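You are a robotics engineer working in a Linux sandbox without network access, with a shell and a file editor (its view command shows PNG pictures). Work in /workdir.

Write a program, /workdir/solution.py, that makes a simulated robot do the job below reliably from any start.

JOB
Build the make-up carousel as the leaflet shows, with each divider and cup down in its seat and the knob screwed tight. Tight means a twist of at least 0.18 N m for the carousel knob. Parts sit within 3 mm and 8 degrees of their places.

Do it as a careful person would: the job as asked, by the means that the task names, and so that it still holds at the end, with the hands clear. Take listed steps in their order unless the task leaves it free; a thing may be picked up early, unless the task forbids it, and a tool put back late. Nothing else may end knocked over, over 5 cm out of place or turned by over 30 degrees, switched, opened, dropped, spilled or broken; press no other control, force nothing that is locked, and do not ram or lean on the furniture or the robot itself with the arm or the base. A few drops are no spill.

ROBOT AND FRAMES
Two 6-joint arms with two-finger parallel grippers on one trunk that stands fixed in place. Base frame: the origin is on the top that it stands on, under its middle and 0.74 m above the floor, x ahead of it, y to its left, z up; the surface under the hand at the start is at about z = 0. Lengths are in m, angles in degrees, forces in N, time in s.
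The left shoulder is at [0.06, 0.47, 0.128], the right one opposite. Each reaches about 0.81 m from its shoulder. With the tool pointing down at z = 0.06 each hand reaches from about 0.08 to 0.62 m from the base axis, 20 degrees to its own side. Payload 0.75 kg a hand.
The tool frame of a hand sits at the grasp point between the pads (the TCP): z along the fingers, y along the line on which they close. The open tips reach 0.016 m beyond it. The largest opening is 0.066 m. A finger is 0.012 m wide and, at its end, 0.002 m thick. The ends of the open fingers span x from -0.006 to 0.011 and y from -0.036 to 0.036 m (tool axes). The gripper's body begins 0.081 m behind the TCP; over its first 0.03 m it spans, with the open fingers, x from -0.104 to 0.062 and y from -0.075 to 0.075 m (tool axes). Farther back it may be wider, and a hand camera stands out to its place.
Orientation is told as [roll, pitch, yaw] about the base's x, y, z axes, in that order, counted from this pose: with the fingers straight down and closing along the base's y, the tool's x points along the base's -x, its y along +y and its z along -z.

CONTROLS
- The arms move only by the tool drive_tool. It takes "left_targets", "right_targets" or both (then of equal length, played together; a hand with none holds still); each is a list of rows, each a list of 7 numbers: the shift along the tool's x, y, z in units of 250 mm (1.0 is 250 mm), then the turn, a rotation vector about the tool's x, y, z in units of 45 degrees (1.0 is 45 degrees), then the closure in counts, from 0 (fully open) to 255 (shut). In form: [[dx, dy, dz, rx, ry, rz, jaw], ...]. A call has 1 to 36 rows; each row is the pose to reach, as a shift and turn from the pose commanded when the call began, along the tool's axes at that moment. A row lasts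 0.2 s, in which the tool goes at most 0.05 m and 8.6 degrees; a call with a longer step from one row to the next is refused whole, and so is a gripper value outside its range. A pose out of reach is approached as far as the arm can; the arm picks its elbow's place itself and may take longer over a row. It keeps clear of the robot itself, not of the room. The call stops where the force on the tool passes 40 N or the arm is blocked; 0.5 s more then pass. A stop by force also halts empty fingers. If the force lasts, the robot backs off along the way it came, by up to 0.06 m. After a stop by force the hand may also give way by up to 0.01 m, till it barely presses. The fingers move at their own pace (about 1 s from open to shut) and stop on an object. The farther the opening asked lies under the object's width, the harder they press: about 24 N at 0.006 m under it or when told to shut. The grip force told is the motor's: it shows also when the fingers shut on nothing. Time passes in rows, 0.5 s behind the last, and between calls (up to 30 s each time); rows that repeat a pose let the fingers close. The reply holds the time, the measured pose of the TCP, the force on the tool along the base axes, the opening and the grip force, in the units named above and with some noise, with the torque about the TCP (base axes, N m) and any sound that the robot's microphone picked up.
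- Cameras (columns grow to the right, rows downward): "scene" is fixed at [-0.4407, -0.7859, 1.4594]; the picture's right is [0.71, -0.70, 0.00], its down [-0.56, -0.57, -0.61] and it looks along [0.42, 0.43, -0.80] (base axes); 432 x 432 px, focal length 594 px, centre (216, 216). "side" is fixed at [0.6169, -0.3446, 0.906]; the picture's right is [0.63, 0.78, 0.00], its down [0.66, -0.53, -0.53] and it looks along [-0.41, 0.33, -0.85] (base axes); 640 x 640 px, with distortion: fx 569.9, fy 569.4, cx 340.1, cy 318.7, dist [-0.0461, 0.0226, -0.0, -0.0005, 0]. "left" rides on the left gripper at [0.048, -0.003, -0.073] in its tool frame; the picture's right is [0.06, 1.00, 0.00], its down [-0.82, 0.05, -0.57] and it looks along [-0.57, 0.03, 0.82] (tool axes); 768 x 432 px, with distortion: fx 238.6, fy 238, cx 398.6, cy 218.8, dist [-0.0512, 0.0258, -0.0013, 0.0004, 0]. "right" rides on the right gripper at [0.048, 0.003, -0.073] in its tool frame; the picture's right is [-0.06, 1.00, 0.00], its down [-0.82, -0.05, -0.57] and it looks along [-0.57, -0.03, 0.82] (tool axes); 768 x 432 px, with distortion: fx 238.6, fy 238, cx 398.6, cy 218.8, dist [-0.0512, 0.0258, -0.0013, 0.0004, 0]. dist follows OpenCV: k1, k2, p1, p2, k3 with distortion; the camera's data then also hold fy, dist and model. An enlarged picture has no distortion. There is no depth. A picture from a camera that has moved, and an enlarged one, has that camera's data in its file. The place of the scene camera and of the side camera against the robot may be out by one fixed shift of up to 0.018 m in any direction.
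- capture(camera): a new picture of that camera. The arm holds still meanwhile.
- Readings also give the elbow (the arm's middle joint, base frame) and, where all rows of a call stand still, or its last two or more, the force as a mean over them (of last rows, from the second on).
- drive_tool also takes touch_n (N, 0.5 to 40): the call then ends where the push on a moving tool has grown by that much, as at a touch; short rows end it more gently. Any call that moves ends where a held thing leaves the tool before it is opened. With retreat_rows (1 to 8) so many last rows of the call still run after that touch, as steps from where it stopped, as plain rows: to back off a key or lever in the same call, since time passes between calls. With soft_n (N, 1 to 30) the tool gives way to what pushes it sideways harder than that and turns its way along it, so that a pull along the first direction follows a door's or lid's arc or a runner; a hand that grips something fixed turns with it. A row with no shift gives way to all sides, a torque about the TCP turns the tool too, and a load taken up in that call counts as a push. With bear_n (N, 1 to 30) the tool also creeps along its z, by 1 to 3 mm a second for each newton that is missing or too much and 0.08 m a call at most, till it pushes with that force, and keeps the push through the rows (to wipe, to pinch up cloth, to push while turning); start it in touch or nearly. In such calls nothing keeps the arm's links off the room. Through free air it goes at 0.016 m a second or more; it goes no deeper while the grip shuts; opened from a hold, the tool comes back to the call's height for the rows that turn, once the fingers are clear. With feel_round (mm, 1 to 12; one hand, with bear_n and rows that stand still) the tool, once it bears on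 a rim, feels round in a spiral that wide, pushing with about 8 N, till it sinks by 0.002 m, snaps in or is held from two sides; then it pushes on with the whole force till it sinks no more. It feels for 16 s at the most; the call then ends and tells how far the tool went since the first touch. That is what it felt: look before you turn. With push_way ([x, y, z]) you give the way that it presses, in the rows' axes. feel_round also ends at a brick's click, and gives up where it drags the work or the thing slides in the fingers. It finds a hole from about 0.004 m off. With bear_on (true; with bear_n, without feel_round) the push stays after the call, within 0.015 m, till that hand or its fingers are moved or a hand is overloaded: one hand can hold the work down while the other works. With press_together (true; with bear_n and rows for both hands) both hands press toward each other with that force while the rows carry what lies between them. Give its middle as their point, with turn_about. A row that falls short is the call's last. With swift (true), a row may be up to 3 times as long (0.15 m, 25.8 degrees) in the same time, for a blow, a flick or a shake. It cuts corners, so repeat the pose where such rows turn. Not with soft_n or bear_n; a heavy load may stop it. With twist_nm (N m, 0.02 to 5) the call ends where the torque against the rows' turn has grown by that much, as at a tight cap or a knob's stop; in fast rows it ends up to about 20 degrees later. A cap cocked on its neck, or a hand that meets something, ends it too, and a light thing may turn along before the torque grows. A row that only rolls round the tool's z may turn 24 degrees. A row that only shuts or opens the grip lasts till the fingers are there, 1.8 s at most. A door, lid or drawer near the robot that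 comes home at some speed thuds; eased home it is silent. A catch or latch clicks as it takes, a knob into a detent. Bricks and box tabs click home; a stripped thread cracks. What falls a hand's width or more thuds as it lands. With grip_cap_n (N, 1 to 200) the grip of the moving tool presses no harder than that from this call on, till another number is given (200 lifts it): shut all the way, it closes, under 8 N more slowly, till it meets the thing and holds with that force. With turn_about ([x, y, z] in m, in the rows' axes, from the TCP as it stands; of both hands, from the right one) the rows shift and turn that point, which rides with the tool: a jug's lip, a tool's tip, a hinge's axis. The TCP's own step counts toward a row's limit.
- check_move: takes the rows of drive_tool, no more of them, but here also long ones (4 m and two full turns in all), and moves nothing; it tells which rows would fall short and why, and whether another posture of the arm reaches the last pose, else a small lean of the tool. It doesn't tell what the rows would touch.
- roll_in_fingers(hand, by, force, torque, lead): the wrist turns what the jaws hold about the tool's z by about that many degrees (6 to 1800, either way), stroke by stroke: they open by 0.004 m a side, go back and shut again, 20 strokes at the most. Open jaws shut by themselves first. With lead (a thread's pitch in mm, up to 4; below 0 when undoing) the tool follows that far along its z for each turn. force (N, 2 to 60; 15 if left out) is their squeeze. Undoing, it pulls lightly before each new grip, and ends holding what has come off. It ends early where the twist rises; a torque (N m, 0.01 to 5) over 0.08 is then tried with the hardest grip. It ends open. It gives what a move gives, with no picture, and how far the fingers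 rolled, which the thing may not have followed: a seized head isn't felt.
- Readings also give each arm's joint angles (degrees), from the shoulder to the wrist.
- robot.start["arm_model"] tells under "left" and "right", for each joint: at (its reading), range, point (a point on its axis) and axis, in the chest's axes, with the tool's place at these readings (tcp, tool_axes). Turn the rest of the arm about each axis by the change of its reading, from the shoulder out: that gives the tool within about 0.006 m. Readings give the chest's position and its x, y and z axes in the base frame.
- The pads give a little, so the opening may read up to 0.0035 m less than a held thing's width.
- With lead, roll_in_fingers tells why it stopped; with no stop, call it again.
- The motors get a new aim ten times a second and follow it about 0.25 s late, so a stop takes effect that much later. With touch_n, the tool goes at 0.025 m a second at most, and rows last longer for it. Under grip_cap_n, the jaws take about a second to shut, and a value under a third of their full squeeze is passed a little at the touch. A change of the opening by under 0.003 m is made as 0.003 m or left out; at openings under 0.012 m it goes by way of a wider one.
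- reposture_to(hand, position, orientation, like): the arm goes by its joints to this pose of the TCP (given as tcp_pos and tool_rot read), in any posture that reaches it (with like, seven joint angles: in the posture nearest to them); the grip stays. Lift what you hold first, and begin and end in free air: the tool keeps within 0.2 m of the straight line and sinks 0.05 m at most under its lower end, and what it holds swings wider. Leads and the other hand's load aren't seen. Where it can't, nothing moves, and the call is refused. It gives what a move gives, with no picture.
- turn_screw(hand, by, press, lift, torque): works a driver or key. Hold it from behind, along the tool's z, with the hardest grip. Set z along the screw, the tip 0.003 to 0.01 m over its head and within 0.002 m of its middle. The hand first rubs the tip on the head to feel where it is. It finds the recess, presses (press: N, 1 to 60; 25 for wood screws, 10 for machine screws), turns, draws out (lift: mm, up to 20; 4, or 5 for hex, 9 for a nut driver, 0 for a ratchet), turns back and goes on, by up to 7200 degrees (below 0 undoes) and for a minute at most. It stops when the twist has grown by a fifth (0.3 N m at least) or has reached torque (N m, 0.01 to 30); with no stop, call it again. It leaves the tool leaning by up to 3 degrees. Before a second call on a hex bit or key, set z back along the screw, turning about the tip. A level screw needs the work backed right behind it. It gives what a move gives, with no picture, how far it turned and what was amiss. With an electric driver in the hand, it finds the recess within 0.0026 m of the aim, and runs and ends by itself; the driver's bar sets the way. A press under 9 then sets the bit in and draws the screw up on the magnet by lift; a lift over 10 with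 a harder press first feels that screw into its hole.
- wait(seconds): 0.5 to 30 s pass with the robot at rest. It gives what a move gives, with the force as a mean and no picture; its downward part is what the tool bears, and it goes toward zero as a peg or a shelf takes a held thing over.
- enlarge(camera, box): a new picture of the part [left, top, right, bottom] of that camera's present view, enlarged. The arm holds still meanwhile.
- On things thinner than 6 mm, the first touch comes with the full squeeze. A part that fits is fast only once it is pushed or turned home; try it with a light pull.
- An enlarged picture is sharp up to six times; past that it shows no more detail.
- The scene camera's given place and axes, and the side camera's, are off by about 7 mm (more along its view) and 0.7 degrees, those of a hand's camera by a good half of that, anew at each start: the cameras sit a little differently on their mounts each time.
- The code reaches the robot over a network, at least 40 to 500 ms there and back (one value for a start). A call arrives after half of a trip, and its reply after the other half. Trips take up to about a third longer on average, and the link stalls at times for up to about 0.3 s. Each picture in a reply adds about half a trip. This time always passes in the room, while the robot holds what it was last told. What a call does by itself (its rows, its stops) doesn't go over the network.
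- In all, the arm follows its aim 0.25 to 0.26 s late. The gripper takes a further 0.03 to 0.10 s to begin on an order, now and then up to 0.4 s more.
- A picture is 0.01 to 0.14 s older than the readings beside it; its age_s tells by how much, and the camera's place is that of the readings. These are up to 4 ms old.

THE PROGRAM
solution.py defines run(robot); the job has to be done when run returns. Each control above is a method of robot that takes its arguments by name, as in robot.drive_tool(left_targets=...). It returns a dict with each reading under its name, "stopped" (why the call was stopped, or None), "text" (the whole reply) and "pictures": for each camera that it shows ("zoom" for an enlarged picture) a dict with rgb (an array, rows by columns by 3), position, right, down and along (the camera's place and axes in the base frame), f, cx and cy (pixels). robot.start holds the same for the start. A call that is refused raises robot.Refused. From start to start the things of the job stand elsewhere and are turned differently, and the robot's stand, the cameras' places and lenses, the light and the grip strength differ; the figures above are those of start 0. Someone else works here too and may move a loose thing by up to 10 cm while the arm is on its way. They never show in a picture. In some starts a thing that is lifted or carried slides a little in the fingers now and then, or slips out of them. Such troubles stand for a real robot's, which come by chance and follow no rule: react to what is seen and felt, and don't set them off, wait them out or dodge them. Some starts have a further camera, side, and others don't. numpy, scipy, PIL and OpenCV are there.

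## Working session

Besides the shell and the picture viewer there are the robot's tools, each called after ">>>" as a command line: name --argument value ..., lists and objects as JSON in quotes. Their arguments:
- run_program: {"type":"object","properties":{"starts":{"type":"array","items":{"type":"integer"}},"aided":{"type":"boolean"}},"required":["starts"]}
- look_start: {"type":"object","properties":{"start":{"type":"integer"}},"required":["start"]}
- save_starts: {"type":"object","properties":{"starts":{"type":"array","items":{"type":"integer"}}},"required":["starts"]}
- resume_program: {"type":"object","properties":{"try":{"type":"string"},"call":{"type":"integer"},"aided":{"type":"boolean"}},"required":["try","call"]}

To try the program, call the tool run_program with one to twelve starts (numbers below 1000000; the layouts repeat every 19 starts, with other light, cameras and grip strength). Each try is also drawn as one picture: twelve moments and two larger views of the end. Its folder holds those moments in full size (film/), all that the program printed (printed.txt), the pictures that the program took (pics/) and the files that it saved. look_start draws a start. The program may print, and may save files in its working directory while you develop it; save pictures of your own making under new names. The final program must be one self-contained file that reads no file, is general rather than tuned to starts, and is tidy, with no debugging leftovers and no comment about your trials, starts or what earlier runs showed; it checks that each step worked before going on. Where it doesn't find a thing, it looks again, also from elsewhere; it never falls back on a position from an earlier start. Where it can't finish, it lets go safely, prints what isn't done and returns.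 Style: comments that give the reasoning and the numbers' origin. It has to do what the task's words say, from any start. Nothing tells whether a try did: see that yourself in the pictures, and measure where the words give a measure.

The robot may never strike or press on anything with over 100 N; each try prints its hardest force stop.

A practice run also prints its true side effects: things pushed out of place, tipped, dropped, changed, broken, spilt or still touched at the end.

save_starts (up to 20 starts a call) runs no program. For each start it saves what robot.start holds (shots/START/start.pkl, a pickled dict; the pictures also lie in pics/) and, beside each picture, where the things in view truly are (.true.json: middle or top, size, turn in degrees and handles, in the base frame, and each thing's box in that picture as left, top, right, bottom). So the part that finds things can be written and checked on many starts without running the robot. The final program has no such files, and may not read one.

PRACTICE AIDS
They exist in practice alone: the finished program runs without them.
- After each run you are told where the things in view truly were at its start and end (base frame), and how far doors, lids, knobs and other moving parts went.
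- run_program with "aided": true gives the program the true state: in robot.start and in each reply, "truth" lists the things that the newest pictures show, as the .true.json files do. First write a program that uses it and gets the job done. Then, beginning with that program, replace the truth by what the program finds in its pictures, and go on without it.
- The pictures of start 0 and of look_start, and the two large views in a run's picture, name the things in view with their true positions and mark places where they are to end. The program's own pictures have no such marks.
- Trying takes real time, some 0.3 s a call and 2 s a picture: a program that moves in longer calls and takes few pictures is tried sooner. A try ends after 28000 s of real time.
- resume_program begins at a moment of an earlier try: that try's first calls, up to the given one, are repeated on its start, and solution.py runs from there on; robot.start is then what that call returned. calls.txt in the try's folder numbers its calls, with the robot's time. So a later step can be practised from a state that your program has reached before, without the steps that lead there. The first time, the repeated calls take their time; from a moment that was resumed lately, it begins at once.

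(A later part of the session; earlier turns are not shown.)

View /workdir/runs/051_start133/film.png

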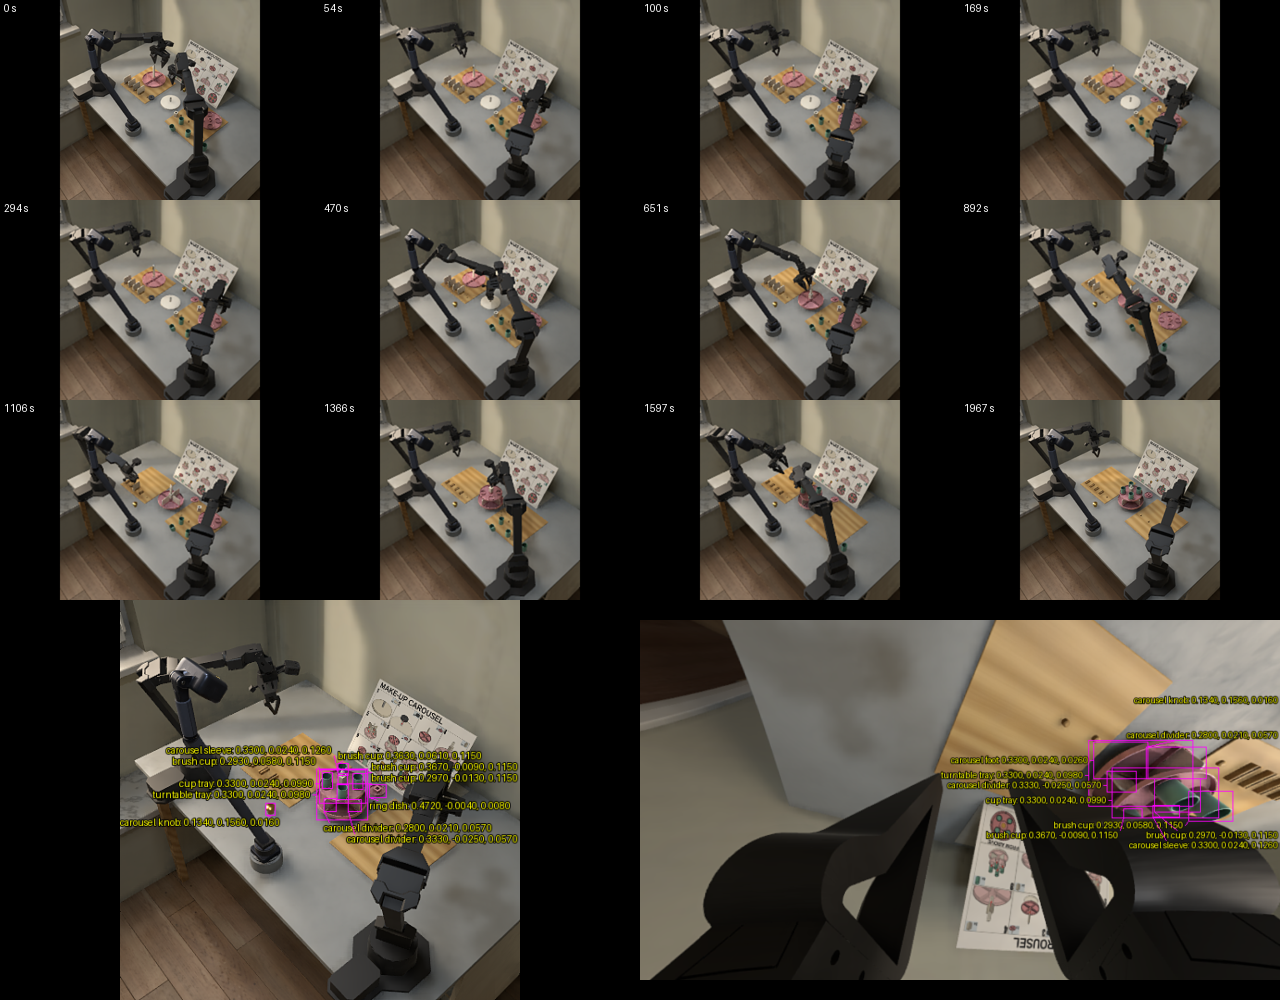

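```bash
cd /workdir; grep -n "dish" runs/051_start133/truth.txt; grep -n "dish\|== \|!!" runs/051_start133/dev.log | head -120; sed -n 1112,1130p runs/051_start133/calls.txt | cut -c1-200
```

```text
15:1 ring dish [471, -63, 13] tilt 10 yaw -179.0
633:1123 ring dish [472, -4, 8] tilt 0 yaw -175.0
84:   search dish 0.84 [464. -54.  12.] lean 10 cov 1.00 col 0.99
89:   match dish 0.85 n=304 d [-0.73  0.38  0.63 -0.06  0.15  0.07] sd [0.96 0.77 1.34 0.52 0.52 0.76]
92:   search dish 0.85 [464. -54.  13.] lean 10 cov 1.00 col 0.98
155:   match dish 0.83 n=305 d [-0.24  0.03 -0.18  0.25  0.38 -0.43] sd [2.06 1.58 1.07 0.46 0.44 0.95]
190:== fetch knob left [478.  54.  14.] tilt 20 q [-51.  56.  50.  19.  59. -48.]
219:== set down call 108
242:== mount ring call 130
243:== fetch ring left [255. 144.   9.] tilt 0 q [-60.  26. 100.   3.  50. -26.]
270:== insert ring in hand [-1.11  0.15 -1.87 -0.08  0.17 -0.  ]
336:== mount turntable call 191
337:== fetch turntable left [385. 275.  79.] tilt 20 q [-40.   9. 103.  19.  53. -46.]
363:== insert turntable in hand [-0.25  0.11 -0.78 -0.04 -0.29  0.05]
429:== mount sleeve call 257
430:== fetch sleeve left [272. -84.  24.] tilt 30 q [-70.  46.  68.   3.  35.   4.]
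464:== insert sleeve in hand [-2.09  0.11 -2.62 -0.09 -0.2  -0.02]
547:== mount divider call 337
548:== fetch divider left [225. 378.  34.] tilt 10 q [-39. -17. 140.  11.  49. -42.]
577:== insert divider in hand [ 0.59 -0.04 -1.52 -0.01  0.72 -0.21]
657:== spin turntable -90 call 412
687:== mount divider call 439
688:== fetch divider left [232. 228.  35.] tilt 20 q [-70.   6. 121.  30.  48. -86.]
714:== insert divider in hand [ 2.26 -0.15 -2.44  0.09  1.78 -0.24]
801:== spin turntable -90 call 515
833:== mount divider call 544
834:== fetch divider left [227. 328.  34.] tilt 10 q [-50.  -8. 133.  13.  48. -55.]
860:== insert divider in hand [-2.08  0.11  0.1   0.38 -0.11  0.26]
944:== spin turntable -90 call 619
979:== mount divider call 652
980:== fetch divider left [229. 278.  34.] tilt 20 q [-67.  -2. 131.  32.  46. -85.]
1013:== insert divider in hand [ 0.28 -0.19 -2.07 -0.08  1.25 -0.1 ]
1100:== mount cup tray call 727
1101:== fetch cup tray right [ 406. -252.   16.] tilt 20 q [ 24.  27. 100.  22.  48. -81.]
1136:== insert cup tray in hand [-0.11 -0.21 -0.66 -0.24 -0.09 -0.1 ]
1224:== mount sleeve call 794
1225:== fetch sleeve right [ 419. -145.   23.] tilt 20 q [43. 32. 91. -4. 38.  4.]
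1251:== insert sleeve in hand [-0.77 -0.16 -0.95  0.08 -0.34  0.02]
1354:== mount cup call 869
1355:== fetch cup right [ 255. -149.   28.] tilt 20 q [ 59.  13. 115.  -1.  32.  -4.]
1383:== insert cup in hand [ 0.39 -0.15 -1.1   0.06 -0.09 -0.02]
1497:== mount cup call 936
1498:== fetch cup right [ 219. -245.   29.] tilt 20 q [ 53.  -5. 135.   3.  30. -12.]
1524:== insert cup in hand [-0.68 -0.13 -0.44 -0.09 -0.02  0.03]
1633:== mount cup call 999
1634:== fetch cup right [ 178. -153.   26.] tilt 20 q [  70.   18.  107.   -2.   56. -109.]
1660:== insert cup in hand [-0.47 -0.16 -0.27  0.1  -0.13 -0.03]
1774:== mount cup call 1058
1775:== fetch cup right [ 223. -373.   23.] tilt 20 q [  10.   -8.  139.   21.   54. -109.]
1801:== insert cup in hand [-0.39 -0.18 -0.38 -0.18 -0.25  0.06]
1929:== mount dish call 1120
1930:== fetch dish right [468. -58.  12.] tilt 20 q [ 43.  60.  42.   4.  73. -48.]
1935:   match dish 0.02 n=300 d [-0.15  0.05 -0.15  0.06 -0.   -0.  ] sd [0.56 0.57 0.64 0.39 0.39 0.48]
1936:   match dish 0.06 n=285 d [ 5.68 -8.02  5.37 -2.5   8.33  1.36] sd [5.03 5.03 5.04 5.01 5.01 5.02]
1937:   match dish 0.16 n=72 d [15.69 -3.59 16.8  -2.85  2.78  0.01] sd [5.03 5.03 5.04 5.01 5.01 5.02]
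1938:   LOSE dish [468. -58.  12.]
1939:!! TROUBLE the dish has been moved
1947:== mount dish call 1129
1951:   search dish 0.83 [468.   1.   7.] lean 0 cov 1.00 col 0.99
1955:   match dish 0.81 n=307 d [-0.41 -0.   -0.18 -0.    0.07  0.19] sd [1.01 0.89 1.36 0.52 0.52 0.81]
1956:   search dish 0.82 [468.   1.   7.] lean 0 cov 1.00 col 0.99
1957:   LOSE dish [468.   1.   7.]
1958:!! TROUBLE no way to grip a dish
1965:== mount dish call 1139
1968:   search dish 0.81 [468.   1.   8.] lean 0 cov 1.00 col 0.99
1971:   match dish 0.82 n=307 d [ 0.05 -0.16 -0.09 -0.01  0.07  0.01] sd [0.81 0.73 1.3  0.52 0.51 0.68]
1972:   search dish 0.82 [468.   1.   7.] lean 0 cov 0.87 col 0.99
1973:   LOSE dish [468.   1.   8.]
1974:!! TROUBLE no way to grip a dish
1983:== mount dish call 1147
1986:   search dish 0.80 [468.   1.   8.] lean 0 cov 1.00 col 0.99
1989:   match dish 0.81 n=307 d [ 0.08  0.02  0.03 -0.04  0.    0.09] sd [0.81 0.74 1.3  0.52 0.51 0.7 ]
1990:   search dish 0.81 [468.   1.   8.] lean 0 cov 1.00 col 0.99
1991:   LOSE dish [468.   1.   8.]
1992:!! TROUBLE no way to grip a dish
2001:== mount dish call 1155
2004:   search dish 0.81 [468.   1.   7.] lean 0 cov 1.00 col 0.99
2007:   match dish 0.80 n=307 d [ 0.01  0.15 -0.07  0.03 -0.05 -0.09] sd [0.81 0.73 1.3  0.52 0.52 0.7 ]
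2008:   search dish 0.80 [468.   1.   7.] lean 0 cov 1.00 col 0.99
2009:   LOSE dish [468.   1.   7.]
2010:!! TROUBLE no way to grip a dish
2019:== mount dish call 1163
2022:   search dish 0.80 [468.   1.   7.] lean 0 cov 1.00 col 0.99
2025:   match dish 0.82 n=307 d [-0.15 -0.28  0.14  0.09 -0.05 -0.25] sd [0.73 0.81 1.31 0.52 0.52 0.67]
2026:   search dish 0.82 [468.   1.   8.] lean 0 cov 1.00 col 0.99
2027:   LOSE dish [468.   1.   7.]
2028:!! TROUBLE no way to grip a dish
2035:== mount dish call 1171
2038:   search dish 0.80 [468.   1.   8.] lean 0 cov 1.00 col 0.99
2041:   match dish 0.81 n=307 d [ 0.01 -0.1  -0.09  0.05 -0.01 -0.3 ] sd [0.73 0.81 1.31 0.52 0.52 0.68]
2042:   search dish 0.82 [468.   1.   8.] lean 0 cov 1.00 col 0.99
2043:   LOSE dish [468.   1.   8.]
2044:!! TROUBLE no way to grip a dish
2051:== mount dish call 1179
2054:   search dish 0.82 [468.   1.   7.] lean 0 cov 1.00 col 0.99
2057:   match dish 0.80 n=306 d [-0.08  0.19  0.03  0.02 -0.05 -0.21] sd [0.73 0.81 1.31 0.51 0.52 0.7 ]
2058:   search dish 0.81 [468.   1.   8.] lean 0 cov 1.00 col 0.99
2059:   LOSE dish [468.   1.   8.]
2060:!! TROUBLE no way to grip a dish
2069:== mount dish call 1187
2072:   search dish 0.82 [468.   1.   7.] lean 0 cov 1.00 col 0.99
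2075:   match dish 0.81 n=307 d [ 0.3   0.21  0.26  0.13 -0.16 -0.19] sd [0.81 0.73 1.3  0.52 0.51 0.68]
2076:   search dish 0.81 [468.   1.   8.] lean 0 cov 1.00 col 0.99
2077:   LOSE dish [468.   1.   8.]
2078:!! TROUBLE no way to grip a dish
2085:== mount dish call 1195
2088:   search dish 0.81 [468.   1.   7.] lean 0 cov 1.00 col 0.99
2091:   match dish 0.80 n=307 d [ 0.12 -0.03  0.08  0.07 -0.19 -0.14] sd [0.82 0.74 1.3  0.52 0.51 0.69]
2092:   search dish 0.80 [468.   1.   8.] lean 0 cov 1.00 col 0.99
2093:   LOSE dish [468.   1.   7.]
2094:!! TROUBLE no way to grip a dish
2107:PART dish
1112 1718.8 s drive_tool
1113 1719.6 s drive_tool
1114 1720.4 s drive_tool
1115 1720.5 s enlarge
1116 1722.9 s enlarge
1117 1726.8 s drive_tool
1118 1728.4 s drive_tool
1119 1728.5 s enlarge
1120 1731.2 s enlarge
1121 1738.0 s drive_tool
1122 1739.2 s drive_tool
1123 1747.2 s drive_tool
1124 1747.2 s enlarge
1125 1748.7 s drive_tool
1126 1750.5 s drive_tool
1127 1757.9 s drive_tool
1128 1763.8 s drive_tool
1129 1763.9 s enlarge
1130 1770.7 s drive_tool
```

```bash
cd /workdir; cat src/8_build.py
```

```text
# ---------------------------------------------------------------------------
# Picking parts up and seating them
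# ---------------------------------------------------------------------------

# Where a part is held: its width there, the height on its axis, and how far the tips go past that.
GRIPS = {'ring': (42, 5.3, 1), 'turntable': (12, 115, 4), 'sleeve': (22, 25, 4),
         'divider': (4, 48, 5), 'cup tray': (22, 12, 3), 'cup': (32, 35, 4), 'dish': (22, 10.5, 3),
         'knob': (30, 23, 10)}
SPARE = 12.0   # by how much the fingers open wider than the part
BACK = 45.0    # the straight stretch before and after a grip
IN_HAND, LET_GO = spread(2, 1.5, 2, 2), spread(1, 0.7, 2, 2)
STUD_TIP, POST_END = 146.0, 133.0  # on the turntable


def grip_pose(kind, tilt):
    """The tool's pose in the part's frame, leaning by `tilt` toward the part's -x."""
    _, height, past = GRIPS[kind]
    return shift(z=height) @ turn('y', -tilt) @ FINGERS_DOWN @ shift(z=past - TIP)


def symmetries(shape):
    """The turns that leave a part as it was. Plain cream parts also go in upside down."""
    count = shape.symmetry or 24
    turns = [turn('z', 2 * np.pi * k / count) for k in range(count)]
    over = shift(z=shape.height) @ turn('x', np.pi)
    return turns + [over @ T for T in turns if shape.colour == 'cream']


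class Seat:
    """A place T on a parent part, or on the table.

    Higher than `free` above it, the part can go sideways; from `entry` down it is a close fit.
    Between the two it is best kept `berth` along the seat's x, and so it is as it lands, when
    the arm gives way by about a millimetre.
    """

    def __init__(self, parent, T, free, entry, berth=0.0):
        self.parent, self.T, self.free, self.entry, self.berth = parent, T, free, entry, berth
        self.part = None

    def place(self):
        return self.parent.place() @ self.T if self.parent else self.T

    def miss(self, part):
        """Where the part's middle is against its place, and how far its axis leans."""
        T = inv(self.place()) @ part.place()
        return apply(T, part.shape.middle) - part.shape.middle, min(lean(T), np.pi - lean(T))

    def holds(self, part):
        """The job's limits of 3 mm and 8 degrees, less the error of seeing."""
        offset, tilt = self.miss(part)
        return norm(offset[:2]) < 2.7 and abs(offset[2]) < 2 and tilt < 6 * DEG


class Fitter(Bench):
    """Puts parts in their seats."""

    def ease(self, arm, poses, points, gap, floor=PEG_TOP):
        """How comfortable these tool poses are: up to about 2, and below 0 if they won't do."""
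        joints = [arm.solve(T) for T in poses]
        reach = min(margin(q) for q in joints) / DEG
        if reach < 1.5:
            return -1
        room = min(arm.clearance(T, points, gap, floor=floor) for T in poses)
        if room < 1.5:
            return -1
        twist = abs(joints[0][3]) + abs(joints[0][5]) / 2
        ease = max(0.05, min(room, 10) / 10 + min(reach, 14) / 14 - 0.2 * twist)
        for failure in arm.failures:  # rather close the fingers another way, or lean otherwise
            T = inv(failure) @ poses[0]
            if norm(T[:3, 3]) < BACK + 15:
                ease *= 1 - T[1, 1]**8 * (0.7 if T[0, 0] > 0.95 else 0.4)
        return ease

    def best_pick(self, arm, part, grip, points):
        """The easiest of the like grips on a part: its ease, and the tool's pose on the part."""
        gap = GRIPS[part.kind][0] + SPARE
        ground = apply(part.place(), part.shape.cloud)[:, 2].min()
        tips = [(x, side * (gap / 2 + y), TIP)
                for x in (-6, -2, 2, 6) for y in (-3, 0, 3, 6) for side in (1, -1)]
        options = []
        for hold in (like @ grip for like in symmetries(part.shape)):
            T = part.place() @ hold
            poses, swept = [T, T @ shift(z=-BACK), shift(z=BACK) @ T], apply(T, tips)
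            ease = self.ease(arm, poses, points, gap, floor=ground - 1) * (1 - abs(T[2, 1]))
            if swept[:, 2].min() < PEG_TOP + 2:
                ease *= 1 - 0.9 * self.clutter_at(swept)
            options.append((ease, hold))
        return max(options, key=lambda option: option[0])

    def best_seat(self, arm, part, grip, seats):
        """The easiest way to seat a part held by `grip`: its ease, the seat and the part's turn."""
        points, gap = arm.obstacles([part], other_hand=False), GRIPS[part.kind][0] + SPARE
        options = []
        for seat, like in itertools.product(seats, symmetries(part.shape)):
            T = seat.place() @ like @ grip
            poses = [T, T @ shift(z=-BACK), shift(z=seat.free + 15) @ T]
            options.append((self.ease(arm, poses, points, gap, floor=0), seat, like))
        return max(options, key=lambda option: option[0])

    def plan(self, parts, seats):
        """The arm, part and grip that suit best both where the part lies and where it goes.

        If no grip suits both, it is the best one for picking up, and has to be changed on the way.
        """
        best = 0, None
        tilts = sorted(range(-70, 71, 10), key=lambda tilt: abs(tilt - 22))
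        for tilt, arm in itertools.product(tilts, self.scene.arms):
            grip, weight = grip_pose(parts[0].kind, tilt * DEG), 1 - abs(tilt - 22) / 120
            seating, points = None, arm.obstacles(other_hand=False)
            for part in parts:
                picking, hold = self.best_pick(arm, part, grip, points)
                if picking * weight > best[0]:
                    seating = seating or self.best_seat(arm, part, grip, seats)
                    merit = max(min(picking, seating[0]), 0.01 * picking) * weight
                    best = max(best, (merit, (arm, part, hold)), key=lambda option: option[0])
        if best[1] is None:
            for part in parts:
                part.lose()
            raise Trouble(f'no way to grip a {parts[0].kind}')
        return best[1]

    def approach(self, arm, part, hold, others=()):
        """Brings the open fingers in along their length, looking as they go."""
        arm.open_to(GRIPS[part.kind][0] + SPARE)
        arm.travel(part.place() @ hold @ shift(z=-BACK))
        for back in 22, 0:
            if not any(self.observe(arm, [*others, part])):
                part.lose()
                raise Trouble(f'the {part.kind} has been moved')
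            if not arm.creep(part.place() @ hold @ shift(z=-back), 8 if back else 3):
                raise Trouble(f'something is in the way of the grip on the {part.kind}')
        self.observe(arm, [*others, part])
        arm.settle(part.place() @ hold, 1)

    def shut_on(self, arm, part):
        """The pads give, so the opening reads up to 3.5 mm less than the part's width."""
        arm.open_to(0)
        if not (arm.grips(part) and -4.5 < arm.gap - GRIPS[part.kind][0] < 2):
            part.lose()
            raise Trouble(f'the fingers missed the {part.kind}')

    def fetch(self, arm, part, hold):
        self.park(self.other(arm))
        self.approach(arm, part, hold)
        self.shut_on(arm, part)
        part.hand_over(arm.tool, IN_HAND)
        # The pads bring the part to the middle between them, and square with them.
        off = to_vector(part.T @ hold) * [1, 0, 1, 0, 1, 0]
        part.reset(arm.tool, from_vector(off) @ inv(hold), IN_HAND)
        arm.held, arm.refusals = part, 0
        arm.go(shift(z=BACK) @ arm.aim())
        self.observe(arm, [part])

    def watch(self, arm, part):
        """Takes the free hand's camera to where it sees the whole carousel from the side.

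        The holding hand's camera sees a divider edge-on, so this one has to see its face.
        """
        if arm.jaw:
            arm.open_to(OPEN)
        middle, swing = apply(self.foot.place(), [0, 0, 100]), 0
        if part.kind == 'divider':
            swing = (bearing(part.place()[:, 0]) - arm.heading(middle)) % np.pi - np.pi / 2
        T = arm.viewpoint(middle, 310, np.clip(swing, -55 * DEG, 55 * DEG), tilt=35 * DEG)
        if T is not None and distance_between(T, arm.tool.place())[0] > 20:
            arm.travel(T)

    def check(self, part, seat):
        """Both cameras look at a part and at what it goes on. False if neither finds the latter."""
        supports = [seat.parent]
        if seat.parent not in (self.foot, self.turntable):
            supports.insert(0, self.turntable)
        supports[0].loosen(spread(0.4, 0.05, 0.2, 2))  # the foot slides, the turntable spins
        for loose in supports[1:] + [part]:
            rocking = 1.5 if loose is self.tray and loose.seat else 0.4  # under the cups
            loose.loosen(spread(0.2, 0.2, rocking, 0.7))
        seen = [self.observe(arm, supports + [part])
                for arm in sorted(self.scene.arms, key=lambda arm: arm.held is not part)]
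        return any(any(results[:-1]) for results in seen)

    def insert(self, arm, part, seat, like):
        """Lowers the held part into its seat. Where it lands on something, it is lifted again."""
        def goal(height):
            berth = 0 if 0 <= height <= seat.entry else seat.berth
            return seat.place() @ shift(berth, 0, height) @ like @ inv(part.T)

        def offset():
            return (inv(seat.place()) @ part.place() @ inv(like))[:3, 3]

        def in_line():
            """Beside its slot a divider is at least 7 mm off, and the other parts more."""
            return norm(offset()[:2]) < 4.5

        def lower():
            """Goes down in stages, with a look after each, and no further than the first touch."""
            for height in sorted({seat.free + 7, seat.entry + 7}, reverse=True):
                if offset()[2] > height - 5:
                    if not arm.creep(goal(height), 4):
                        return
                    self.check(part, seat)
                    arm.settle(goal(height), 2)
            if arm.enter(goal(seat.entry)):
                self.check(part, seat)
                if in_line() and arm.creep(goal(min(4, seat.entry - 6)), 8):
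                    arm.creep(goal(-4), 1.5)

        self.park(self.other(arm))
        arm.travel(goal(seat.free + 20))
        self.watch(self.other(arm), part)
        if not self.check(part, seat):
            raise Trouble('the carousel has been moved')
        arm.settle(goal(seat.free + 15), 2)
        bias = arm.bias
        for _ in range(4):
            lower()
            arm.relax(bias)
            self.check(part, seat)
            if in_line() and offset()[2] < 3.5:
                # A divider may come to lean in its slot, which takes it 2.5 mm off its place.
                # That leaves little for it to be off along the slot.
                if part.kind == 'divider' and abs(offset()[0]) > 0.7:
                    arm.settle(goal(1.5), 0.6)
                return
            rise = 12 if in_line() else max(12, seat.free + 12 - offset()[2])
            arm.go(shift(z=rise) @ arm.aim())
            self.check(part, seat)
        arm.refusals += 1
        raise Trouble(f'the {part.kind} does not go in')

    def release(self, arm, part, parent):
        part.hand_over(parent, LET_GO)
        arm.held = None
        arm.open_to(GRIPS[part.kind][0] + SPARE)
        arm.go(arm.aim() @ shift(z=-BACK))

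    def free_spots(self, part):
        """Ways to leave a part on the table, the best first.

        A good spot is bare, open all round, well away from the carousel, and handy for the arm
        that is nearer to the carousel. A sleeve may also be left lying, as it doesn't roll.
        """
        arm, centre = self.nearer(self.foot.middle()), self.foot.middle()[:2]
        points = arm.obstacles([part], other_hand=False)[:, :2]
        patch = np.mgrid[-1:1:21j, -1:1:21j].reshape(2, -1).T * (part.shape.radius + 8)

        def merit(spot):
            free = min(norm(points - spot, axis=1).min(), norm(centre - spot) - 130)
            return (min(free - part.shape.radius, 70) - 80 * self.clutter_at(patch + spot)
                    - 0.15 * abs(norm(arm.shoulder[:2, 3] - spot) - 380))

        rests = [IDENTITY]
        if part.kind == 'sleeve':
            rests += [resting(part.shape, turn('z', way * DEG) @ turn('y', 90 * DEG))
                      for way in (0, 45, 90, 135)]
        spots = sorted(itertools.product(range(130, 440, 20), range(-360, 361, 20)), key=merit)
        return [Seat(None, shift(*spot) @ rest, PEG_TOP, 0)
                for spot in spots[:-150:-1] for rest in rests]

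    def set_down(self, arm):
        part = arm.held
        self.park(self.other(arm))
        for spot in self.free_spots(part):
            ease, _, like = self.best_seat(arm, part, inv(part.T), [spot])
            if ease > 0.5:
                goal = spot.place() @ like @ inv(part.T)
                arm.travel(shift(z=PEG_TOP + 12) @ goal)
                if arm.creep(shift(z=BOARD + 3) @ goal, 2):  # else it has come down on a peg
                    arm.creep(shift(z=-4) @ goal, 1.5)
                    self.release(arm, part, None)
                    self.observe(arm, [part])
                    return
                arm.go(shift(z=PEG_TOP + 12) @ goal)
        raise Trouble(f'there is no place to put the {part.kind} down')

    def mount(self, kind, seats):
        """Takes one more part of a kind to one of these seats, or at least a step nearer to it."""
        self.survey(kind)
        if not any(arm.held for arm in self.scene.arms):
            loose = [part for part in self.kit[kind] if part.is_known() and part.seat is None]
            self.fetch(*self.plan([part for part in loose if part.parent] or loose, seats))
        arm = self.left if self.left.held else self.right
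        part = arm.held
        ease, seat, like = self.best_seat(arm, part, inv(part.T), seats)
        # After two refusals the part may well lie otherwise in the fingers than it seems to. It is
        # put down for a new grip, except for a divider, which would fall over.
        if ease < 0 or (arm.refusals > 1 and kind != 'divider'):
            self.set_down(arm)
            return
        self.insert(arm, part, seat, like)
        self.release(arm, part, seat.parent)
        self.check(part, seat)
        if not seat.holds(part):
            raise Trouble(f'the {part.kind} is not down in its seat')
        seat.part, part.seat = part, seat

    def spin(self, handle, angle):
        """Turns the turntable by its post, or by the hub of a part that is keyed to the post."""
        turntable, gap, options = self.turntable, GRIPS[handle.kind][0] + SPARE, []

        def carried(T, count):
            return [turntable.place() @ turn('z', part) @ inv(turntable.place()) @ T
                    for part in np.linspace(0, angle, count)]

        for arm in self.scene.arms:
            points = arm.obstacles(other_hand=False)
            for tilt, like in itertools.product((10, 20, 30), symmetries(handle.shape)):
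                hold = like @ grip_pose(handle.kind, tilt * DEG)
                T = handle.place() @ hold
                poses = [T] + carried(T @ shift(z=-BACK), 3)
                if np.ptp([arm.solve(T)[5] for T in poses]) < np.pi:
                    options.append((self.ease(arm, poses, points, gap), arm, hold))
        _, arm, hold = max(options, key=lambda option: option[0])
        self.park(self.other(arm))
        self.approach(arm, handle, hold)
        self.shut_on(arm, handle)
        arm.follow([arm.solve(T) for T in carried(arm.aim(), 20)])
        turntable.T = turntable.T @ turn('z', angle)
        turntable.loosen(spread(1, 0.2, 0.5, 3))
        arm.open_to(gap)
        arm.go(arm.aim() @ shift(z=-BACK))
        self.find_carousel()
```

```bash
cd /workdir; cat src/9_run.py
```

```text
# ---------------------------------------------------------------------------
# The leaflet's steps
# ---------------------------------------------------------------------------

PITCH = 1.0           # the knob sinks by this much in a turn
THREAD = 6.0          # and by this much from where it first rests on the stud
STROKE = 150 * DEG    # the wrist rolls this far either way
# N m. Undoing takes about a fifth less than tightening, and that too is to be well over the job's
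# 0.18. The pads slip from about 0.35 on; should they do so sooner, a lower twist still tells.
TWISTS = (0.28, 0.28, 0.24, 0.2)
# The leaflet shows a divider midway between hub and rim, 49.5 mm out. Its edges read 0.5 mm more.
SLOT = 50.0
SLOT_PLAY = np.array([1, 0.3, 0.1, 4 * DEG, 0.2 * DEG, 0.3 * DEG])  # it slides, and it tips
TIPPING = np.arctan(4 / 58)  # by its thickness and height, a divider rights itself up to this lean
# How far out and up the carousel reaches once parts of a kind are on it; a sleeve means the post.
BULK = {'turntable': (85, 41), 'sleeve': (16, 171), 'divider': (80, 86), 'cup tray': (74, 101),
        'cup': (66, 138)}


class Job(Fitter):
    def __init__(self, robot):
        super().__init__(robot)

        def on_post(z):
            return [Seat(self.turntable, shift(z=z), STUD_TIP - z, POST_END - z)]

        quarters = symmetries(self.turntable.shape)
        self.slots = [Seat(self.turntable, T @ shift(SLOT, 0, FLOOR), 27, 11, berth=1.5)
                      for T in quarters]
        self.tight = False
        self.steps = [
            ('ring', [Seat(self.foot, shift(z=16), 35, 35)]),
            ('turntable', [Seat(self.foot, shift(z=25), 26, 26)]),
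            ('sleeve', on_post(30)),
            ('divider', self.slots),
            ('cup tray', on_post(64)),
            ('sleeve', on_post(84)),
            ('cup', [Seat(self.tray, T @ shift(SEAT, SEAT, FLOOR), 10, 10) for T in quarters]),
            ('dish', on_post(118)),
            ('knob', [Seat(self.dish, shift(z=16 + THREAD), 6, 6)])]

    def hemmed_in(self):
        """The parts that the growing carousel would leave no good grip on when their turn comes."""
        centre, bulk, found = self.foot.middle() * [1, 1, 0], np.zeros((0, 3)), []

        def best_ease(part, more):
            return max(self.best_pick(arm, part, grip_pose(part.kind, tilt * DEG),
                                      np.vstack([arm.obstacles(other_hand=False), more]))[0]
                       for arm in self.scene.arms for tilt in range(-20, 71, 10))

        for kind, _ in self.steps:
            radius, top = BULK.get(kind, (0, 0))
            wall = [(radius * np.cos(a), radius * np.sin(a), z)
                    for a in np.arange(0, 360, 6) * DEG for z in range(top, 24, -8)]
            bulk = np.vstack([bulk, np.reshape(wall, (-1, 3)) + centre])
            for part in self.kit[kind] * (kind not in ('ring', 'turntable')):
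                if part.is_known() and norm(part.middle() - centre) < 200:
                    if best_ease(part, bulk) < min(0.6, 0.7 * best_ease(part, bulk[:0])):
                        found.append(part)
        return found

    def make_room(self):
        """Moves one more of these parts away. True if there is none."""
        if not any(arm.held for arm in self.scene.arms):
            self.survey('turntable')
            parts = self.hemmed_in()[:1]
            if not parts:
                return True
            self.fetch(*self.plan(parts, self.free_spots(parts[0])[:10]))
        self.set_down(self.left if self.left.held else self.right)
        return False

    def present(self, slots):
        """The post bars the way to the far slots, so a free one is turned toward the dividers."""
        self.survey('divider')
        divider = next(part for part in self.kit['divider'] if part.is_known() and not part.seat)
        for _ in range(3):
            centre = self.turntable.place()[:3, 3]
            toward = self.nearer(divider.middle()).heading(centre)
            angle = min(((toward - bearing(slot.place()[:3, 3] - centre)) % (2 * np.pi) - np.pi
                         for slot in slots), key=abs)
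            if abs(angle) < 52 * DEG:
                return
            angle = np.clip(angle + np.sign(angle) * 45 * DEG, -90 * DEG, 90 * DEG)
            self.spin(self.turntable, angle)

    def turn_aslant(self):
        """Turns the dividers to 45 degrees from the arm that is to steady the turntable.

        For one that points within 15 degrees of its shoulder, its wrist would have to be straight.
        """
        T = self.turntable.place()
        toward = self.other(self.nearer(T[:3, 3])).heading(T[:3, 3])
        angle = (toward - bearing(T[:, 0])) % (90 * DEG) - 45 * DEG
        if abs(angle) > 23 * DEG:
            self.spin(self.dish, angle)

    def pinch(self, arms, slots, avoid=()):
        """Shuts the first of the arms that can on the outer end of a divider in these slots."""
        holds = [slot.T @ turn('z', np.pi) @ shift(-20, 0, 29) @ turn('y', -tilt * DEG)
                 @ FINGERS_DOWN @ shift(z=-TIP) for slot in slots for tilt in range(40, 80, 10)]
        for arm in arms:
            points = np.vstack([arm.obstacles(other_hand=False), *avoid])
            eases = [self.ease(arm, [T, T @ shift(z=-BACK)], points, GRIPS['turntable'][0] + SPARE)
                     for T in self.turntable.place() @ holds]
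            if max(eases) > 0:
                self.park(self.other(arm))
                self.approach(arm, self.turntable, holds[np.argmax(eases)])
                self.shut_on(arm, slots[0].part)
                return arm
        return None

    def steady(self):
        """Pinches a divider, leaving room for a hand on the knob. Returns the arm."""
        sweep = [apply(self.knob.place() @ like @ grip_pose('knob', 0), body.corners + offset)
                 for like in symmetries(self.knob.shape) for body, offset in hand_bodies(OPEN)]
        near = self.nearer(self.knob.middle())
        arm = self.pinch([self.other(near), near], self.slots, sweep)
        if arm is None:
            raise Trouble('no divider is within reach to hold the turntable by')
        return arm

    def over_knob(self, arm, roll):
        """The posture that grips the knob, as upright as the reach allows."""
        _, height, past = GRIPS['knob']
        head = apply(self.knob.place(), [0, 0, height])
        for tilt in np.arange(0, 20, 0.25) * DEG:
            q = arm.solve(shift(*head) @ arm.attitude(head, 0, tilt) @ shift(z=past - TIP))
            if q[2] > 13 * DEG:
                break
        return np.r_[q[:5], roll]

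    def stroke(self, arm, start, angle, step, twist):
        """Grips the knob and turns it, following the thread down. True if the twist stops it."""
        arm.follow([self.over_knob(arm, start)])
        self.turntable.loosen(spread(0.5, 0.1, 0.2, 2))
        self.knob.loosen(spread(0.3, 1, 0.3, 0))
        self.observe(arm, [self.dish, self.knob])
        arm.settle(arm.pose_at(self.over_knob(arm, start)), 0.5)
        self.shut_on(arm, self.knob)
        way = [arm.aim() @ turn('z', a) @ shift(z=PITCH * a / (2 * np.pi))
               for a in np.arange(step, angle, step)]
        # Correcting what is left of the arm's error would now drag or lift the carousel.
        stopped = not arm.follow([arm.solve(T) for T in way], gain=0, twist_nm=twist)
        arm.open_to(GRIPS['knob'][0] + SPARE)
        return stopped

    def fasten(self):
        """Runs the knob down in long strokes, then tightens it in slow ones, which stop exactly.

        Meanwhile the other hand holds a divider, or the turntable would turn with the knob.
        """
        holder = self.steady()
        pinched, bias = inv(self.turntable.place()) @ holder.tool.place(), holder.bias
        arm = self.other(holder)
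        points = arm.obstacles(other_hand=False)
        picks = [self.best_pick(arm, self.knob, grip_pose('knob', tilt * DEG), points)
                 for tilt in (5, 20)]
        hold = max(picks, key=lambda pick: pick[0])[1]
        self.approach(arm, self.knob, hold, [self.dish])
        arm.follow([self.over_knob(arm, 0)])
        for _ in range(14):
            if (self.stroke(arm, -STROKE, 2 * STROKE, 4.3 * DEG, 0.1)
                    and self.knob.seat.miss(self.knob)[0][2] < 1.8 - THREAD):
                break
        else:
            raise Trouble('the knob does not run down its thread')
        if not any(self.stroke(arm, 0, 32 * DEG, DEG, twist) for twist in TWISTS):
            raise Trouble('the knob does not get tight')
        self.tight = True
        arm.go(self.knob.place() @ hold)
        # The strokes drag the pinched divider along its slot, so it is slid back.
        self.turntable.loosen(spread(1, 0.1, 0.2, 2))
        if all(self.observe(holder, [self.turntable])):
            holder.settle(self.turntable.place() @ pinched, 0.7)
            holder.relax(bias)
        self.let_go()
        return True

    def leaning(self):
        """Looks under the cup tray from all round. Returns the slots whose dividers may lean."""
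        self.turntable.loosen(spread(0.5, 0.1, 0.2, 2))
        for slot in self.slots:
            slot.part.loosen(SLOT_PLAY)
        seen = []
        for arm in self.scene.arms:
            self.park(self.other(arm))
            for swing in np.array([45, 0, -45]) * DEG:
                T = arm.viewpoint(apply(self.turntable.place(), [0, 0, 30]), 250, swing, 55 * DEG)
                if T is not None:
                    arm.travel(T)
                    seen.append(self.observe(arm, [self.turntable, *self.kit['divider']])[0])
        if not any(seen):
            raise Trouble('the carousel has been moved')
        doubts = [self.scene.expect(self.turntable, slot.part)[1][3, 3]**0.5 for slot in self.slots]
        return [slot for slot, doubt in zip(self.slots, doubts)
                if slot.miss(slot.part)[1] + doubt > TIPPING]

    def true_up(self):
        """Stands one more leaning divider upright, by a pinch. True if there is none.

        A jolt can tip one against its rails, by 6 degrees and 2.5 mm. With its 2 mm of play along
        the slot, that may take it over the job's 3 mm.
        """
        slots = self.leaning()
        if not slots:
            return True
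        if self.pinch(self.scene.arms, slots):
            self.let_go()
        else:  # pointing straight to the left or right, it is always within reach
            self.spin(self.knob, np.pi / 2 - bearing(slots[0].place()[:, 0]) % np.pi)
        return False

    def let_go(self):
        """Opens the empty hands and draws them back along their fingers."""
        for arm in sorted(self.scene.arms, key=lambda arm: -arm.tool.place()[2, 3]):
            if arm.held is None and arm.tool.place()[2, 3] < 220:
                arm.open_to(min(OPEN, max(arm.gap + SPARE * (arm.jaw == 255), 16)))
                with contextlib.suppress(Trouble):  # part of the way will do
                    arm.go(arm.aim() @ shift(z=-BACK))

    def get_clear(self):
        """Gets both hands out of the work after trouble, and notes where it arose."""
        for arm in self.scene.arms:
            arm.failures.append(arm.aim())
            if arm.held and not arm.grips(arm.held):
                arm.held.lose()
                arm.held = None
        self.let_go()
        for arm in self.scene.arms:
            if arm.held:
                self.park(self.other(arm))
                rise = POST_TOP + 15 - arm.held.place()[2, 3]
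                arm.go(arm.pose_at(arm.raised(arm.wanted, arm.aim()[2, 3] + rise)))

    def persist(self, step, *arguments):
        """Tries a step till it returns True."""
        trouble = None
        for _ in range(10):
            try:
                if trouble:
                    self.get_clear()
                    if self.foot.is_known():
                        self.find_carousel()
                trouble = None
                if step(*arguments):
                    self.left.failures, self.right.failures = [], []
                    return
            except Trouble as error:
                trouble = error
        raise trouble or Trouble('ten goes at one step were not enough')

    def fill(self, kind, seats):
        free = [seat for seat in seats if seat.part is None]
        held = self.left.held or self.right.held
        # Till the turntable is on, the foot may yet be moved to where it hems other parts in.
        if (held.kind != kind if held else self.turntable.seat is None) and not self.make_room():
            return False
        if not held:
            if kind == 'divider':
                self.present(free)
            elif kind == 'knob':
                self.turn_aslant()
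        self.mount(kind, free)
        return any(seat.part for seat in free)

    def build(self):
        for arm in self.scene.arms:
            self.persist(self.calibrate, arm)
        self.persist(self.make_room)
        for kind, seats in self.steps:
            for _ in seats:
                self.persist(self.fill, kind, seats)
        self.persist(self.fasten)
        self.persist(self.true_up)

    def undone(self):
        return ([f'seat a {kind}' for kind, seats in self.steps for seat in seats if not seat.part]
                + ['tighten the knob'] * (not self.tight) + ['see that the dividers are upright'])

    def withdraw(self):
        """Puts down what is still held, and takes both hands away from the work."""
        for arm in self.scene.arms:
            with contextlib.suppress(Trouble):
                if arm.held:
                    self.set_down(arm)
                self.park(arm)


def run(robot):
    job = Job(robot)
    try:
        job.build()
    except Trouble as trouble:
        with contextlib.suppress(Trouble):
            job.get_clear()
        print(f'Stopped because {trouble}. Still to do: {", ".join(job.undone())}.')
    job.withdraw()
```

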